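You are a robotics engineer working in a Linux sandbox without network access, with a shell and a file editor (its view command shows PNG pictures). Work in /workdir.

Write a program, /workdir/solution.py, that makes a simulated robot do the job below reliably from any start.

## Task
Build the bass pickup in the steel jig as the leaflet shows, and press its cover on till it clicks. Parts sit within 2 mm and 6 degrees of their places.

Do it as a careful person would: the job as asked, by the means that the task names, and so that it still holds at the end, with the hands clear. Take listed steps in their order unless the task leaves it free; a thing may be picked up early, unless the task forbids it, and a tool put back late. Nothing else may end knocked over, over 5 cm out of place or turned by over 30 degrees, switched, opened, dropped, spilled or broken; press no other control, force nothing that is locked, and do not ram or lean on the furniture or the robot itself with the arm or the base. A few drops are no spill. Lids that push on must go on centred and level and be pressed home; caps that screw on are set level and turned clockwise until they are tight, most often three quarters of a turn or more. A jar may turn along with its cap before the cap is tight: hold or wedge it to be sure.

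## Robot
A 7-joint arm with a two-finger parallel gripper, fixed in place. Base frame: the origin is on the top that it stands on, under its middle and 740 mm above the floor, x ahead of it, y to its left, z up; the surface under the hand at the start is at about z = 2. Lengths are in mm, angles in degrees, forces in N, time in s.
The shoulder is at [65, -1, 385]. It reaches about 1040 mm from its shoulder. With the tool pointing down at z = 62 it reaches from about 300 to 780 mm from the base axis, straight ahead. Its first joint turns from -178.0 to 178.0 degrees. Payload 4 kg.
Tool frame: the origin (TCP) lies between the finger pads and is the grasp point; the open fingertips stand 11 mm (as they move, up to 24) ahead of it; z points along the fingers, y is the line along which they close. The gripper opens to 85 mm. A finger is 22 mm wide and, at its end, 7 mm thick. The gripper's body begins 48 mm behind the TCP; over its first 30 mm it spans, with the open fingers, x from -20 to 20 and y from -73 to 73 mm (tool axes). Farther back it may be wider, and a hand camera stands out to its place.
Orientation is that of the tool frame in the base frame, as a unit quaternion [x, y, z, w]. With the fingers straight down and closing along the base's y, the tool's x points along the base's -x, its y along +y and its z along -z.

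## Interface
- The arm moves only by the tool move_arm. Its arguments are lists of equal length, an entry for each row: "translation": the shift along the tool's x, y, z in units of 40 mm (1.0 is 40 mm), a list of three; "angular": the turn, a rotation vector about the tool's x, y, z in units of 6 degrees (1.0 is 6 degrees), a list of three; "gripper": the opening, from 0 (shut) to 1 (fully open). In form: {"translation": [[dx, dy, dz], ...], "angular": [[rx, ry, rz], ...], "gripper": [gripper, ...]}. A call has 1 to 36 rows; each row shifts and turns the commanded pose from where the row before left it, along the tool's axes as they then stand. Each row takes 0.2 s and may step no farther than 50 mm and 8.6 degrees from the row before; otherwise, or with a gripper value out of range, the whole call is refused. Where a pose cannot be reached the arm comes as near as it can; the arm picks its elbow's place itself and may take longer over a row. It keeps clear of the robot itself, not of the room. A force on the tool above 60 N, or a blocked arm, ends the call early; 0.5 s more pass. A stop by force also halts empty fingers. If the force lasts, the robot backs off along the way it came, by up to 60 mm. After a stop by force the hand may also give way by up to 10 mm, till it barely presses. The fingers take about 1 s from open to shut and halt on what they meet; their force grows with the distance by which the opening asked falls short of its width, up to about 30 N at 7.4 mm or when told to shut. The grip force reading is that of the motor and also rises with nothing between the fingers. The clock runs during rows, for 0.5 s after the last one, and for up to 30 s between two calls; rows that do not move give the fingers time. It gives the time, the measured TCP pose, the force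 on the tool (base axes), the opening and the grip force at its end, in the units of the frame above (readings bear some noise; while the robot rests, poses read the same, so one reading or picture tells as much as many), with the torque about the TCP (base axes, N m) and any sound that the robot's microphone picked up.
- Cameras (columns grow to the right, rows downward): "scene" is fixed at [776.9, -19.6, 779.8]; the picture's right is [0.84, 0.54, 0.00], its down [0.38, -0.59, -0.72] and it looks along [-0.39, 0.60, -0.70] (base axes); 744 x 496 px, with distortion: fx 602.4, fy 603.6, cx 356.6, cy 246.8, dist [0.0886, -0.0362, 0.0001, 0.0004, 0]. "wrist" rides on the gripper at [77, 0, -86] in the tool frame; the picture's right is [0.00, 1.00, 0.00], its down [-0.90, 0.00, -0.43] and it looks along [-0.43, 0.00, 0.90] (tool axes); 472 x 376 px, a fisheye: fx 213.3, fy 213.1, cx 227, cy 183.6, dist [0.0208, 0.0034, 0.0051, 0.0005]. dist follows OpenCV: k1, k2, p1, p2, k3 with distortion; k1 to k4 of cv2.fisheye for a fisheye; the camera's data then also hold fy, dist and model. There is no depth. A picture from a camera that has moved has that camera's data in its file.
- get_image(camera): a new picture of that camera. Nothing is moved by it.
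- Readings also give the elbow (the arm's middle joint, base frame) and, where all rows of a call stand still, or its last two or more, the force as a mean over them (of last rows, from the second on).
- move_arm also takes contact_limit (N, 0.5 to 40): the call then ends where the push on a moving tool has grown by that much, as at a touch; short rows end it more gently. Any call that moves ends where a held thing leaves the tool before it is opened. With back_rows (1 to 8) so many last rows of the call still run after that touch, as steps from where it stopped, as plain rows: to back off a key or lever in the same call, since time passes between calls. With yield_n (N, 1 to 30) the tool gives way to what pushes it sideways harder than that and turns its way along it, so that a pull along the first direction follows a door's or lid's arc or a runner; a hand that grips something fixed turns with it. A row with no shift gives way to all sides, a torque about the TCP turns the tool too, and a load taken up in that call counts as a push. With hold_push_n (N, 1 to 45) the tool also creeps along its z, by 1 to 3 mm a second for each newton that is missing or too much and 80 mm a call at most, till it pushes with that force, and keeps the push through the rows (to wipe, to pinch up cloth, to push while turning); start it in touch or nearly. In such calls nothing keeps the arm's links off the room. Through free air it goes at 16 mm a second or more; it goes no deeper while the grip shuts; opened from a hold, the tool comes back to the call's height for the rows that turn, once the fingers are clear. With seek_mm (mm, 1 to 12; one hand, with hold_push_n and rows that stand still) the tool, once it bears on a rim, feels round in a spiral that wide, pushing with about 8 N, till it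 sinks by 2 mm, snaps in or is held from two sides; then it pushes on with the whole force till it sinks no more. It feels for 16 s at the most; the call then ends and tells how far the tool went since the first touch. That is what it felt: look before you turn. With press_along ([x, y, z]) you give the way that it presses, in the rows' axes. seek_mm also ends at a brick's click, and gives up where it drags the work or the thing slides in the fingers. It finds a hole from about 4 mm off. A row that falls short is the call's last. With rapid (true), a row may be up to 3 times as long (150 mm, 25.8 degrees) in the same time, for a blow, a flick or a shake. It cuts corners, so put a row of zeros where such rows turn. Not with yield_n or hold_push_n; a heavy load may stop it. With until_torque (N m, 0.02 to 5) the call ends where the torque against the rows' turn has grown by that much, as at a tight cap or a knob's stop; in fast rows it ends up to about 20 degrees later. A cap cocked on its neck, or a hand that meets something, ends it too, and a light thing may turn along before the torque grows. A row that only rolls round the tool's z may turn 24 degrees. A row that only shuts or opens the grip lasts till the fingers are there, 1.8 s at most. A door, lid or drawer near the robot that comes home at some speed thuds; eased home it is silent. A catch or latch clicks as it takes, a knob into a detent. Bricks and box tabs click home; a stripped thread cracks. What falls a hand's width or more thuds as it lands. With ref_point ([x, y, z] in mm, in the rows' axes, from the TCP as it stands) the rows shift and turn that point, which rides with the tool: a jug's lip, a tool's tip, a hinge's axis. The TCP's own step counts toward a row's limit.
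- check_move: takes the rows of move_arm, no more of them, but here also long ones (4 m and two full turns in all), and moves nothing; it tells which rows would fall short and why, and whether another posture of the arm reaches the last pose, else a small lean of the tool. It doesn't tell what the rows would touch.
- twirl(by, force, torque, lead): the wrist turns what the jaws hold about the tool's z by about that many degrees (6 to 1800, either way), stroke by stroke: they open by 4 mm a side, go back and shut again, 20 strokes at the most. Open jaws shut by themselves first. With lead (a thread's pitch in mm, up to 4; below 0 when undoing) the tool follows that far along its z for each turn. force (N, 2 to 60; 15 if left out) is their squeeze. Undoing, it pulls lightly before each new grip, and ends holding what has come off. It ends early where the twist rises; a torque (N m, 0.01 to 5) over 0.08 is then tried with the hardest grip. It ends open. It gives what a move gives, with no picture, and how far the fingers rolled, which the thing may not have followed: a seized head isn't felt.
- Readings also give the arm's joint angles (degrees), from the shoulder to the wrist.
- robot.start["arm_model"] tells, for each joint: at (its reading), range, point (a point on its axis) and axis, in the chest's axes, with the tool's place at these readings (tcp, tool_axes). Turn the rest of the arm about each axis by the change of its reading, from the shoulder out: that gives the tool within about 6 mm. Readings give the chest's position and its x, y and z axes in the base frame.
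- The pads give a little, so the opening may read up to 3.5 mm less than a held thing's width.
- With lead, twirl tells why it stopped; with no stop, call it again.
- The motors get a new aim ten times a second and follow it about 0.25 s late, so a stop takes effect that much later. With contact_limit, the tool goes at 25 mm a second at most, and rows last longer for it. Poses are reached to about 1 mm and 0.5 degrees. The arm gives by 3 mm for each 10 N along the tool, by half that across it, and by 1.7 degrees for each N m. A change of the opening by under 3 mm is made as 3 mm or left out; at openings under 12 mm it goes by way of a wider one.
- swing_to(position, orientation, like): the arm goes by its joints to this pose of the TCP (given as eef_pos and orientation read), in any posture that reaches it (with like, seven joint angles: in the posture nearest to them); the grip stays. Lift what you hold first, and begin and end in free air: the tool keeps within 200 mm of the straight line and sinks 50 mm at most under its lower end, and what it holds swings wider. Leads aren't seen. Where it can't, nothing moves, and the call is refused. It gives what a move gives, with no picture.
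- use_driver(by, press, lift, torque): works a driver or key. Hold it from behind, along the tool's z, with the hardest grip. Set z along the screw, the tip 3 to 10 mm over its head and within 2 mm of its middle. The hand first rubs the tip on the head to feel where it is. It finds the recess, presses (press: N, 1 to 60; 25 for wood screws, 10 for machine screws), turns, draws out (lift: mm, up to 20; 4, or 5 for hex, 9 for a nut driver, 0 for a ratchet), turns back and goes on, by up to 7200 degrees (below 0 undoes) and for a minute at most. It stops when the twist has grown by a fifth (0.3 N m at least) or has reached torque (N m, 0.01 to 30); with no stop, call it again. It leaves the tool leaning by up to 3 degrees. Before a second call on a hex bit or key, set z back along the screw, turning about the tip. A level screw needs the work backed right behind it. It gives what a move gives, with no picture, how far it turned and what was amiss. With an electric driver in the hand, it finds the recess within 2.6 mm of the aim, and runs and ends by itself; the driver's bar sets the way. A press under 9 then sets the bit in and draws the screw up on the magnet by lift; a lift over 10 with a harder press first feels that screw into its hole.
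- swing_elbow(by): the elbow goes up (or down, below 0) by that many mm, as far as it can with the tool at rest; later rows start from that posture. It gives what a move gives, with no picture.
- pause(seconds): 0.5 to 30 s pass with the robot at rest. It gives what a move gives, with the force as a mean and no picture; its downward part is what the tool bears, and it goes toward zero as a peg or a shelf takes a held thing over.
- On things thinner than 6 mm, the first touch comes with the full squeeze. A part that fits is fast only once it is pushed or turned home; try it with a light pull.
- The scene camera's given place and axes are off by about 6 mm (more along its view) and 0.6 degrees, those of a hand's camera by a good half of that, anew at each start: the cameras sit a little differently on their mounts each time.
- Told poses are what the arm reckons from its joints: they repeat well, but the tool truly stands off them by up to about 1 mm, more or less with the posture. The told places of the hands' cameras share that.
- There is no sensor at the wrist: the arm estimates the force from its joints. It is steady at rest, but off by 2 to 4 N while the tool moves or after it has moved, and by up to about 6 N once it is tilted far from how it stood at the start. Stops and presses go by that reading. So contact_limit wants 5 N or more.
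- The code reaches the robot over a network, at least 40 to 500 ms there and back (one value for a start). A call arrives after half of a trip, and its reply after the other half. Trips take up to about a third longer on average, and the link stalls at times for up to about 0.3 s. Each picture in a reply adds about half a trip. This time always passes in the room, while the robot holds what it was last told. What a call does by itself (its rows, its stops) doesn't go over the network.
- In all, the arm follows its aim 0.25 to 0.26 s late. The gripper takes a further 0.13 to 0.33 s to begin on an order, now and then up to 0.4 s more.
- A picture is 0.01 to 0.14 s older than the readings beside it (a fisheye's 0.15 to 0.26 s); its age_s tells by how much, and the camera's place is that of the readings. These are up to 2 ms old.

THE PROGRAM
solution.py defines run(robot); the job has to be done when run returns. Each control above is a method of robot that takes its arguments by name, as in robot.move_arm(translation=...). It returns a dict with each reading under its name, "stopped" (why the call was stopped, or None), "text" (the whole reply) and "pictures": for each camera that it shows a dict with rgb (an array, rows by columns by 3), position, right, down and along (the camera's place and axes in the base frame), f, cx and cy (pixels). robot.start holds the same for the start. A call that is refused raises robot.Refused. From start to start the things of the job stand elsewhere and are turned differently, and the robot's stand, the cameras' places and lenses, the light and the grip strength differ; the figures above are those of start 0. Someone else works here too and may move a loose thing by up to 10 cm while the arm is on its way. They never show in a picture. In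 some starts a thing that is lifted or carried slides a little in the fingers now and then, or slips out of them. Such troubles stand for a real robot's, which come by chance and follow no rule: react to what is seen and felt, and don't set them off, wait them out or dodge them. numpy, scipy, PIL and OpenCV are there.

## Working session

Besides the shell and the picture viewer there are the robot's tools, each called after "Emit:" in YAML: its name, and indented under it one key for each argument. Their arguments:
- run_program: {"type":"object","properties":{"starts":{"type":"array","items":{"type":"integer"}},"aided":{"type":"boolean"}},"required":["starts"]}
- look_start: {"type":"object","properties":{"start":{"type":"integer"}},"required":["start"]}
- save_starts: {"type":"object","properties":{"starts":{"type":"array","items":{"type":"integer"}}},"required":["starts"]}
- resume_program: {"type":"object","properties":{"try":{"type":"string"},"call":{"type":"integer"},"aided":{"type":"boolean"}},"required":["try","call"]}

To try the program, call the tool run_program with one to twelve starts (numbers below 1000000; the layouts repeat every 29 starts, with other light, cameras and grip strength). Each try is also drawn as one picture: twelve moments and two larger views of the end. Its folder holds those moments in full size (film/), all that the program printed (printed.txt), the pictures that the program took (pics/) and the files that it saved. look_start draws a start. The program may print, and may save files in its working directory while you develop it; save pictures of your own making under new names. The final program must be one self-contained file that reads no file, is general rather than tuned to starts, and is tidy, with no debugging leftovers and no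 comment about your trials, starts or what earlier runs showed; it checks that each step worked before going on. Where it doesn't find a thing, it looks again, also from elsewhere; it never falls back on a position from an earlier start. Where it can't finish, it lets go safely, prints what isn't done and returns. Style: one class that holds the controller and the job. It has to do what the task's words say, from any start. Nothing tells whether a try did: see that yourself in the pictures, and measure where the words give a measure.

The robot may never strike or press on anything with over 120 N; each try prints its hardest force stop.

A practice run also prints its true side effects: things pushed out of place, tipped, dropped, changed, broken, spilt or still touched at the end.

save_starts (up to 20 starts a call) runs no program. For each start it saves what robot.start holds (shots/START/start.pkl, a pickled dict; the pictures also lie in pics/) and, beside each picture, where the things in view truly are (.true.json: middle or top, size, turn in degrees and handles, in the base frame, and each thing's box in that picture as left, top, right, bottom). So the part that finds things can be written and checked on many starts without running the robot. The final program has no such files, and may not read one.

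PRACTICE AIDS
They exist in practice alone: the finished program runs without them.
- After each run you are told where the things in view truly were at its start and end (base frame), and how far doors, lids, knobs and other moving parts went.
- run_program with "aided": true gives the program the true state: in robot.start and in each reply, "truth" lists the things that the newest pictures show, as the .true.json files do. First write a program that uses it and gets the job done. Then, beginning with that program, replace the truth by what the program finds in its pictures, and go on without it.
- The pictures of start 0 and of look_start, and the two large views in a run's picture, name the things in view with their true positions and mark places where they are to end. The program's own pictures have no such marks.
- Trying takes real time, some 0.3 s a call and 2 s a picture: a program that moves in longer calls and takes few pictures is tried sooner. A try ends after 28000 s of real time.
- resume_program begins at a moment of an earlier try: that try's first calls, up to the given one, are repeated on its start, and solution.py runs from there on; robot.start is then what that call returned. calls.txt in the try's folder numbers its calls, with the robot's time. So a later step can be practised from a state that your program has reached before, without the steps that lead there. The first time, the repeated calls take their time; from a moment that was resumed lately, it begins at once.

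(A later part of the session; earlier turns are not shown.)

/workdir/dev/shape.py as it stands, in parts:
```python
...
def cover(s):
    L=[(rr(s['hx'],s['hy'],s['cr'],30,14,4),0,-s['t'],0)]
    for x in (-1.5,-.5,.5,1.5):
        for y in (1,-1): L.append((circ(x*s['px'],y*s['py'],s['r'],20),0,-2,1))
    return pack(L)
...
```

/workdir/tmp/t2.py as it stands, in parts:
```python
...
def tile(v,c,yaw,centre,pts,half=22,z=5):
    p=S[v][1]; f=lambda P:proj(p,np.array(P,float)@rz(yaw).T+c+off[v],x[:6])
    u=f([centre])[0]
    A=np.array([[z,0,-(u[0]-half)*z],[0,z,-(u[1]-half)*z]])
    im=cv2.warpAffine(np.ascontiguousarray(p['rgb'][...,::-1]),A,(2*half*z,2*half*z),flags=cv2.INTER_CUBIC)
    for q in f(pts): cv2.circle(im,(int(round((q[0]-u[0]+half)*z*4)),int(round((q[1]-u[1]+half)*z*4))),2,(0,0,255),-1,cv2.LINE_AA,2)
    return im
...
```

View /workdir/tmp/a.png

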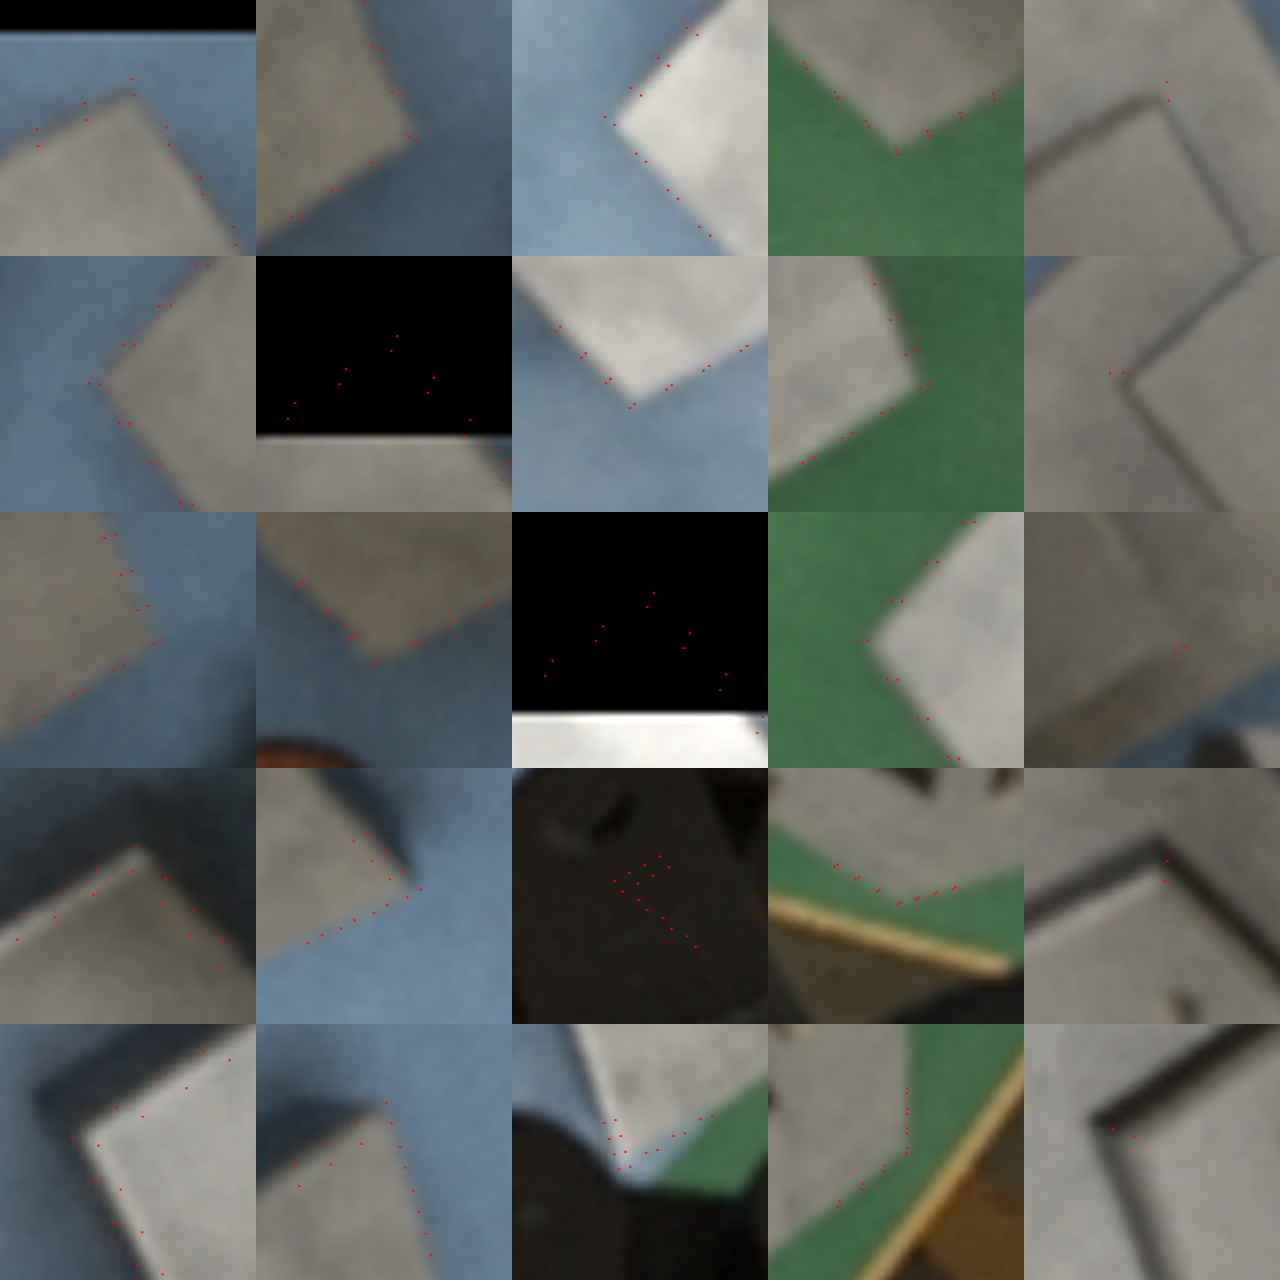

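```bash
cd /workdir
mkdir -p src; cat > src/a_head.py <<'EOF'
"""Builds the bass pickup in its jig: magnet, base plate, two coils, eight pole pieces, cover.

Lengths are in mm and angles in degrees. Poses are 4x4 matrices. A part's frame lies in the middle
of its body, x along its length and z through its faces (along the axis of a pole piece).
"""
import itertools
from types import SimpleNamespace

import cv2
import numpy as np
from scipy.spatial.transform import Rotation

UP = np.array([0.0, 0.0, 1.0])
MAT_Z, BOARD_Z = 2.0, 10.0


# ---------------------------------------------------------------- poses

def frame(axes=np.eye(3), place=(0, 0, 0)):
    pose = np.eye(4)
    pose[:3, :3], pose[:3, 3] = axes, place
    return pose


def shift(x=0.0, y=0.0, z=0.0):
    return frame(place=(x, y, z))


def turn(axis, degrees):
    return frame(Rotation.from_euler(axis, degrees, degrees=True).as_matrix())


def twist(step):
    """The pose of a small step: three shifts, then a rotation vector in degrees."""
    return frame(Rotation.from_rotvec(step[3:], degrees=True).as_matrix(), step[:3])


def untwist(pose):
    return np.r_[pose[:3, 3], Rotation.from_matrix(pose[:3, :3]).as_rotvec(degrees=True)]


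def inverse(pose):
    return frame(pose[:3, :3].T, -pose[:3, :3].T @ pose[:3, 3])


def carry(pose, points):
    """Points taken through a pose, or through each of a stack of poses."""
    return np.asarray(points, float) @ np.swapaxes(pose[..., :3, :3], -1, -2) + (
        pose[..., None, :3, 3] if pose.ndim > 2 else pose[:3, 3])


def moved(pose, offset):
    return shift(*offset) @ pose


def unit(vectors):
    return vectors / np.maximum(np.linalg.norm(vectors, axis=-1, keepdims=True), 1e-9)


def tilt(pose):
    """The angle between a pose's z and the vertical, whichever way up it is."""
    return np.degrees(np.arccos(min(abs(pose[2, 2]), 1.0)))


def heading(vector):
    return np.degrees(np.arctan2(vector[1], vector[0]))


def hand_down(bearing):
    """The tool pointing down, with its camera on the side of that bearing."""
    return turn("z", bearing) @ turn("x", 180)


def grid(*axes):
    return np.array(list(itertools.product(*axes)), float)


EOF
cat > src/b_shapes.py <<'EOF'
# ---------------------------------------------------------------- the parts and the hand

def polygon(corners, spacing=2.0):
    """Points with their outward normals along a counter-clockwise polygon."""
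    corners, rows = np.array(corners, float), []
    for a, b in zip(corners, np.roll(corners, -1, axis=0)):
        length, way = np.linalg.norm(b - a), unit(b - a)
        rows += [[*(a + s * way), way[1], -way[0]]
                 for s in np.linspace(1.2, length - 1.2, max(2, int(length / spacing)))]
    return np.array(rows)


def rectangle(x0, x1, half_y, spacing=2.0):
    return polygon([(x1, -half_y), (x1, half_y), (x0, half_y), (x0, -half_y)], spacing)


def rounded(half_x, half_y, radius):
    rows = []
    for angle in np.radians(np.arange(7.5, 360, 15)):
        normal = np.array([np.cos(angle), np.sin(angle)])
        rows.append([*(np.sign(normal) * [half_x - radius, half_y - radius] + radius * normal), *normal])
    for side in (1, -1):
        rows += [[x, side * half_y, 0, side] for x in np.arange(1 - half_x + radius, half_x - radius, 2.0)]
        rows += [[side * half_x, y, side, 0] for y in np.arange(1 - half_y + radius, half_y - radius, 2.0)]
    return np.array(rows)


def bore(x, y, radius):
    rows = rounded(radius, radius, radius)[::1 if radius > 4 else 2]
    return rows * [1, 1, -1, -1] + [x, y, 0, 0]


def wall(outline, top, bottom, bevel=0.0, hole=False, weight=1.0):
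    """Rows of x, y, normal x, normal y, top, bottom, mirroring bevel, whether it is a hole, weight."""
    return np.c_[outline, np.tile([top, bottom, bevel, hole, weight], (len(outline), 1))]


def shape(size, walls, blocks=(), **facts):
    """A kind of part: its body's size, its edges, and the boxes (low corner, high corner) that fill it."""
    half = np.array(size) / 2
    return SimpleNamespace(half=half, walls=np.vstack(walls), blocks=np.array(blocks or [(-half, half)], float), **facts)


BORE_X, ROW_Y, PEG_X, PIN_X = (-28.5, -9.5, 9.5, 28.5), 10.8, 19.0, 54.0
BORES = list(itertools.product(BORE_X, (-ROW_Y, ROW_Y)))
PLATE_CORNER = [(61, 7), (50, 11), (47, 23), (44, 26)]
PLATE_SIDE = PLATE_CORNER + [(-x, y) for x, y in PLATE_CORNER[::-1]]

SHAPES = {
    "board": shape((470, 235, 8), [wall(rectangle(-235, 235, 117.5, 6), 4, -4)]),
    "jig": shape(
        (150, 80, 12),
        [wall(rectangle(-75, 75, 40), 6, -6, bevel=1.3)]
        + [wall(rectangle(*xs, 15), 12, 6, bevel=1.0, weight=0.5) for xs in ((38.6, 63.4), (-63.4, -38.6))],
        [((-75, -40, -6), (75, 40, 6)), ((38.6, -15, 6), (63.4, 15, 12)), ((-63.4, -15, 6), (-38.6, 15, 12))]
        + [((x - 2, -2, 12), (x + 2, 2, 20)) for x in (-PIN_X, PIN_X)]
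        + [((x - 2, y - 2, 6), (x + 2, y + 2, 12)) for x in (-30, 30) for y in (-18.6, 18.6)]),
    "magnet": shape((76, 32, 6), [wall(rectangle(-38, 38, 16), 3, -3)]),
    "plate": shape(
        (122, 52, 3),
        [wall(polygon(PLATE_SIDE + [(-x, -y) for x, y in PLATE_SIDE]), 1.5, -1.5)]
        + [wall(bore(x, y, 5.5), 1.5, -1.5, hole=True) for x, y in BORES]
        + [wall(bore(x, 0, 2.6), 1.5, -1.5, hole=True) for x in (-PIN_X, PIN_X)],
        [((-49, -26, -1.5), (49, 26, 1.5)), ((-61, -10, -1.5), (61, 10, 1.5))]
        + [((x - 1.5, y - 1.5, 1.5), (x + 1.5, y + 1.5, 10.5)) for x in (-PEG_X, PEG_X) for y in (-ROW_Y, ROW_Y)]),
    "coil": shape(
        (82.8, 20.8, 13),
        [wall(rounded(41.4, 10.4, 10.4), 6.5, -6.5)]
        + [wall(bore(x, 0, 5.5), 6.5, -6.5, hole=True) for x in BORE_X]
        + [wall(bore(x, 0, 2.2), 6.5, -6.5, hole=True) for x in (-PEG_X, PEG_X)]),
    "pole": shape((9.5, 9.5, 20), [wall(rounded(4.75, 4.75, 4.75), 10, -10, bevel=0.6)]),
    "cover": shape(
        (89.8, 48.6, 16),
        [wall(rounded(44.9, 24.4, 6.6), 8, -8)] + [wall(bore(x, y, 5.0), 8, 6.5, hole=True) for x, y in BORES]),
}


def contour(kind, eye, focal):
    """The edges of a part that face an eye (in the part's frame): points, tangents and weights."""
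    x, y, nx, ny, top, bottom, bevel, hole, weight = SHAPES[kind].walls.T
    side = 1.0 if eye[2] >= 0 else -1.0
    if side < 0:
        top, bottom = bottom, top
    out, over = (eye[0] - x) * nx + (eye[1] - y) * ny, (eye[2] - top) * side
    distance = np.sqrt((eye[0] - x) ** 2 + (eye[1] - y) ** 2 + over ** 2)
    facing = out / np.maximum(np.hypot(out, over), 1e-6)
    span = focal * np.abs(top - bottom) * facing / distance
    clear = weight * np.where((bevel > 0) & (np.abs(facing) < 0.12), 0.25, 1.0)
    layers = [(bevel, top, clear * ((span <= 0) & (over > 0))),
              (0, (top + bottom) / 2, 0.5 * clear * ((span > 0) & (span < 1.5) & ((over > 0) | (hole == 0)))),
              (0, top - side * bevel, np.where(span < 3, 0.2, 0.5) * clear * ((span >= 1.5) & ((over > 0) | (hole == 0)))),
              (0, bottom, 0.3 * weight * ((span >= 3) & (hole == 0)))]
    points = np.vstack([np.c_[x - inset * nx, y - inset * ny, z] for inset, z, _ in layers])
    tangents = np.tile(np.c_[-ny, nx, 0 * nx], (len(layers), 1))
    weights = np.concatenate([w for _, _, w in layers])
    if kind == "pole" and np.hypot(*eye[:2]) > 15:
        radius = SHAPES[kind].half[0]
        angles = np.arctan2(eye[1], eye[0]) + np.array([1, -1]) * np.arccos(radius / np.hypot(*eye[:2]))
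        flanks = np.array([[radius * np.cos(a), radius * np.sin(a), z] for a in angles for z in range(-8, 9, 2)])
        points, tangents = np.vstack([points, flanks]), np.vstack([tangents, np.tile(UP, (len(flanks), 1))])
        weights = np.r_[weights, np.full(len(flanks), 0.6)]
    return points[weights > 0], tangents[weights > 0], weights[weights > 0]


FULL_OPENING = 85.0
MOUNT = frame(Rotation.from_euler("yz", (25.5, 90), degrees=True).as_matrix() @ np.eye(3), (77, 0, -86))
MOUNT = shift(77, 0, -86) @ turn("y", -25.5) @ turn("z", 90)


def fingertip(opening):
    """How far the fingertips stand ahead of the TCP; they swing forward as they close."""
    return 24.3 - 57 * (1 - np.sqrt(1 - ((opening / 2 - 5.5) / 57) ** 2))


def finger_blocks(opening):
    tip, gap = fingertip(opening), opening / 2
    right = np.array([((-11, gap, tip - 38), (11, gap + 7.5, tip)), ((-8, gap, tip - 45), (8, gap + 14, tip - 5))])
    left = np.sort(right * [1, -1, 1], axis=1)
    return np.vstack([right, left, [((-20, -75, -100), (20, 75, tip - 33))]])


FINGER = dict(far=-11.0, inner=0.0, end=0.0, cap=-1.5, outer=7.0, crease=1.0, bracket=-6.0)


def finger_contour(opening, f=FINGER):
    """The edges of the finger pads that the wrist camera sees, in the tool's frame."""
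    tip, gap = fingertip(opening), opening / 2
    rows = [[10, gap + y, tip + f["cap"], 0, 1, 0] for y in np.arange(2, 6, 0.5)]
    rows += [[7.5, gap + y, tip + f["bracket"], 0, 1, 0] for y in np.arange(8.5, 11, 0.5)]
    rows += [[11, gap + f["outer"], tip - z, 0, 0, 1] for z in range(5, 34, 2)]
    if opening > 15:
        rows += [[11, gap + f["crease"], tip - z, 0, 0, 1] for z in range(8, 34, 3)]
        rows += [[f["far"], gap + f["inner"], tip - z, 0, 0, 1] for z in range(7, 30, 2)]
        rows += [[x, gap + f["inner"], tip + f["end"], 1, 0, 0] for x in range(-5, 7, 1)]
    rows = np.array(rows, float)
    rows = np.vstack([rows, rows * [1, -1, 1, 1, 1, 1]])
    return rows[:, :3], rows[:, 3:], np.ones(len(rows))


EOF
sed -i '/^MOUNT = frame(Rotation/d' src/b_shapes.py
cat > src/c_vision.py <<'EOF'
# ---------------------------------------------------------------- pictures

def project(lens, points):
    """Pixels of points that are given in a camera's frame."""
    x, y, z = np.moveaxis(points, -1, 0)
    k = lens["dist"]
    if lens["model"] == "fisheye":
        radius = np.hypot(x, y) + 1e-9
        angle = np.arctan2(radius, z)
        square = angle * angle
        scale = angle * (1 + square * (k[0] + square * (k[1] + square * (k[2] + square * k[3])))) / radius
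    else:
        depth = np.maximum(z, 1e-3)
        square = np.minimum((x * x + y * y) / depth ** 2, 1.5)
        scale = (1 + square * (k[0] + square * (k[1] + square * k[4]))) / depth
    return np.stack([lens["cx"] + lens["f"] * scale * x, lens["cy"] + lens["fy"] * scale * y], axis=-1)


def in_picture(lens, pixels, border=5):
    height, width = lens["rgb"].shape[:2]
    inside = np.all((pixels > border) & (pixels < np.array([width, height]) - 1 - border), axis=-1)
    if lens["model"] == "fisheye":
        inside &= np.hypot(pixels[..., 0] - lens["cx"], pixels[..., 1] - lens["cy"]) < 1.1 * lens["f"]
    return inside


def sample(image, pixels, method=cv2.INTER_LINEAR):
    """The image's values at a two-dimensional array of pixels."""
    return cv2.remap(image, pixels.astype(np.float32), None, method, borderMode=cv2.BORDER_REPLICATE)


def hidden(points, eye, pose, blocks, margin):
    """Which points have one of a body's boxes, grown by the margin, between them and the eye."""
    back = inverse(pose)
    start = carry(back, eye)
    ray = carry(back, points) - start
    ray = np.where(np.abs(ray) < 1e-9, 1e-9, ray)
    covered = np.zeros(ray.shape[:-1], bool)
    for low, high in blocks:
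        a, b = (low - margin - start) / ray, (high + margin - start) / ray
        enter, leave = np.minimum(a, b).max(axis=-1), np.maximum(a, b).min(axis=-1)
        covered |= (enter < leave) & (enter < 1) & (leave > 0)
    return covered


def edge_offsets(view, points, tangents, reach):
    """Seeks an edge across each point (camera frame) of a contour, up to `reach` pixels away.

    Gives the offsets in pixels, how a shift of each point changes its offset, and the edges' strength (0 to 1).
    """
    pixels = project(view.lens, points)
    along = unit(project(view.lens, points + 0.1 * tangents) - pixels)
    across = along[:, ::-1] * [1, -1]
    normals = unit(np.cross(points, tangents))
    slope = normals * np.sum((project(view.lens, points + 0.1 * normals) - pixels) * across, axis=1)[:, None] / 0.1
    steps = np.arange(-np.ceil(reach) - 1.5, np.ceil(reach) + 1.6, 0.5)
    line = pixels[:, None] + steps[None, :, None] * across[:, None]
    profile = sum(sample(view.image, line + k * along[:, None], cv2.INTER_CUBIC) for k in (-0.8, 0, 0.8)) / 3
    change = np.linalg.norm(profile[:, 3:] - profile[:, :-3], axis=2)
    places = steps[3:] - 0.75
    peaks = (change[:, 1:-1] >= change[:, 2:]) & (change[:, 1:-1] > change[:, :-2])
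    merit = peaks * change[:, 1:-1] * np.exp(-(places[1:-1] / reach) ** 2)
    rows, best = np.arange(len(points)), merit.argmax(axis=1) + 1
    before, peak, after = (change[rows, best + k] for k in (-1, 0, 1))
    offsets = places[best] + np.clip(0.25 * (before - after) / np.minimum(before - 2 * peak + after, -1e-6), -0.5, 0.5)
    brightness = profile[rows, best + 1].mean(axis=1)
    strength = np.clip((peak - 3.5) / (4 + 0.12 * brightness), 0, 1) * peaks[rows, best - 1]
    return offsets, slope, strength


def robust_step(rows, offsets, weights, scale, stiffness, drift):
    """The step that best explains the offsets, with outliers faded out and a spring against the drift so far."""
    step = np.zeros(rows.shape[1])
    for width in (3 * scale, 1.5 * scale, scale, scale):
        trust = weights / (1 + ((offsets - rows @ step) / width) ** 2) ** 1.5
        normal = rows.T @ (rows * trust[:, None]) + np.diag(stiffness)
        step = np.linalg.solve(normal, rows.T @ (trust * offsets) - stiffness * drift)
    return step


def chroma(rgb):
    """Blue against red, and green against both, as logarithms: they hardly change with shade."""
    red, green, blue = np.moveaxis(np.log(rgb + 6.0), -1, 0)
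    return np.stack([blue - red, green - (red + blue) / 2], axis=-1)


EOF
cat > dev/collect.py <<'EOF'
import pickle, json
class Job:
    def __init__(s,robot):
        s.robot=robot; s.last=robot.start; s.aim=s.tool(); s.opening=85; s.log=[]
        m=robot.start['arm_model']; P=np.array(m['point']); ch=np.array(robot.start['chest position'])
        s.sh=np.array([P[0][0],P[0][1],P[1][2]])+ch
        s.L=[np.linalg.norm(P[3]-P[1]),np.linalg.norm(P[5]-P[3]),np.linalg.norm(np.array(m['tcp'])-P[5])]
    def tool(s): return frame(Rotation.from_quat(s.last['orientation']).as_matrix(),s.last['eef_pos'])
    def ok(s,T):
        d=np.linalg.norm(T[:3,3]-s.L[2]*T[:3,2]-s.sh); return 255<d<724
    def go(s,T,opening=None,step=45):
        if opening is not None: wait=int(abs(opening-s.opening)/15); s.opening=opening
        else: wait=0
        d=untwist(inverse(s.aim)@T); n=int(max(1,wait,np.ceil(np.linalg.norm(d[:3])/step),np.ceil(np.linalg.norm(d[3:])/8.5)))
        P=[s.aim@twist(d*k/n) for k in range(n+1)]; rows=np.array([untwist(inverse(a)@b) for a,b in zip(P,P[1:])]+[np.zeros(6)])
        s.last=s.robot.move_arm(translation=(rows[:,:3]/40).tolist(),angular=(rows[:,3:]/6).tolist(),gripper=[s.opening/85]*len(rows))
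        s.aim=T
        print('go',T[:3,3].round(),untwist(inverse(T)@s.tool()).round(1),s.last['joint angles'],s.last['clock'],s.last['stopped'])
        if s.last['stopped'] or 'out of reach' in s.last['text']: print(s.last['text']); s.aim=s.tool()
    def shot(s,tag):
        r=s.robot.get_image(camera='wrist'); s.log.append((tag,r['pictures']['wrist'],s.last,r.get('truth')))
def run(robot):
    j=Job(robot); th={t['name']:t for t in robot.start['truth']}
    m=th['bar magnet']; yaw=m['yaw']; B=shift(*m['centre'][:2])@turn('z',yaw)@shift(165,-70)
    for u,v,w in zip((-190,-110,-30,50,130,210),(-65,65,-65,65,-65,65),(85,55,25,0,40,85)):
        c=carry(B,[u,v,260])
        for lean in range(0,31,5):
            T=hand_down(yaw)@turn('y',lean); T[:3,3]=c-T[:3,:3]@MOUNT[:3,3]
            if j.ok(T): break
        if u==-190: j.go(moved(T,[0,0,max(0,j.aim[2,3]-T[2,3]-60)]))
        j.go(T,w); j.shot('survey')
    if EXTRA:
        p=np.array(th['base plate']['centre']); az=heading(p-j.sh)
        for b,w,lean in ((az-130,85,0),(az-90,60,20),(az-45,30,-10),(az,85,0),(az+45,10,20),(az+90,50,-10),(az+130,85,0),(az,85,0)):
            T=hand_down(b)@turn('y',lean); T[:3,3]=p*[1,1,0]+[0,0,75]-T[:3,0]*[35,35,0]
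            if j.ok(T): j.go(T,w); j.shot('cal')
    pickle.dump((j.log,robot.start),open('shots.pkl','wb'))
EOF
(cat src/a_head.py src/b_shapes.py src/c_vision.py dev/collect.py; echo "EXTRA=True") > solution.py; python3 -c "
import solution as s; print(s.MOUNT.round(4)); print(s.hand_down(0)@s.turn('y',20))"
```

```text
[[  0.      -0.9026  -0.4305  77.    ]
 [  1.       0.       0.       0.    ]
 [  0.      -0.4305   0.9026 -86.    ]
 [  0.       0.       0.       1.    ]]
[[ 9.39692621e-01  0.00000000e+00  3.42020143e-01  0.00000000e+00]
 [ 4.18853874e-17 -1.00000000e+00 -1.15079156e-16  0.00000000e+00]
 [ 3.42020143e-01  1.22464680e-16 -9.39692621e-01  0.00000000e+00]
 [ 0.00000000e+00  0.00000000e+00  0.00000000e+00  1.00000000e+00]]
```

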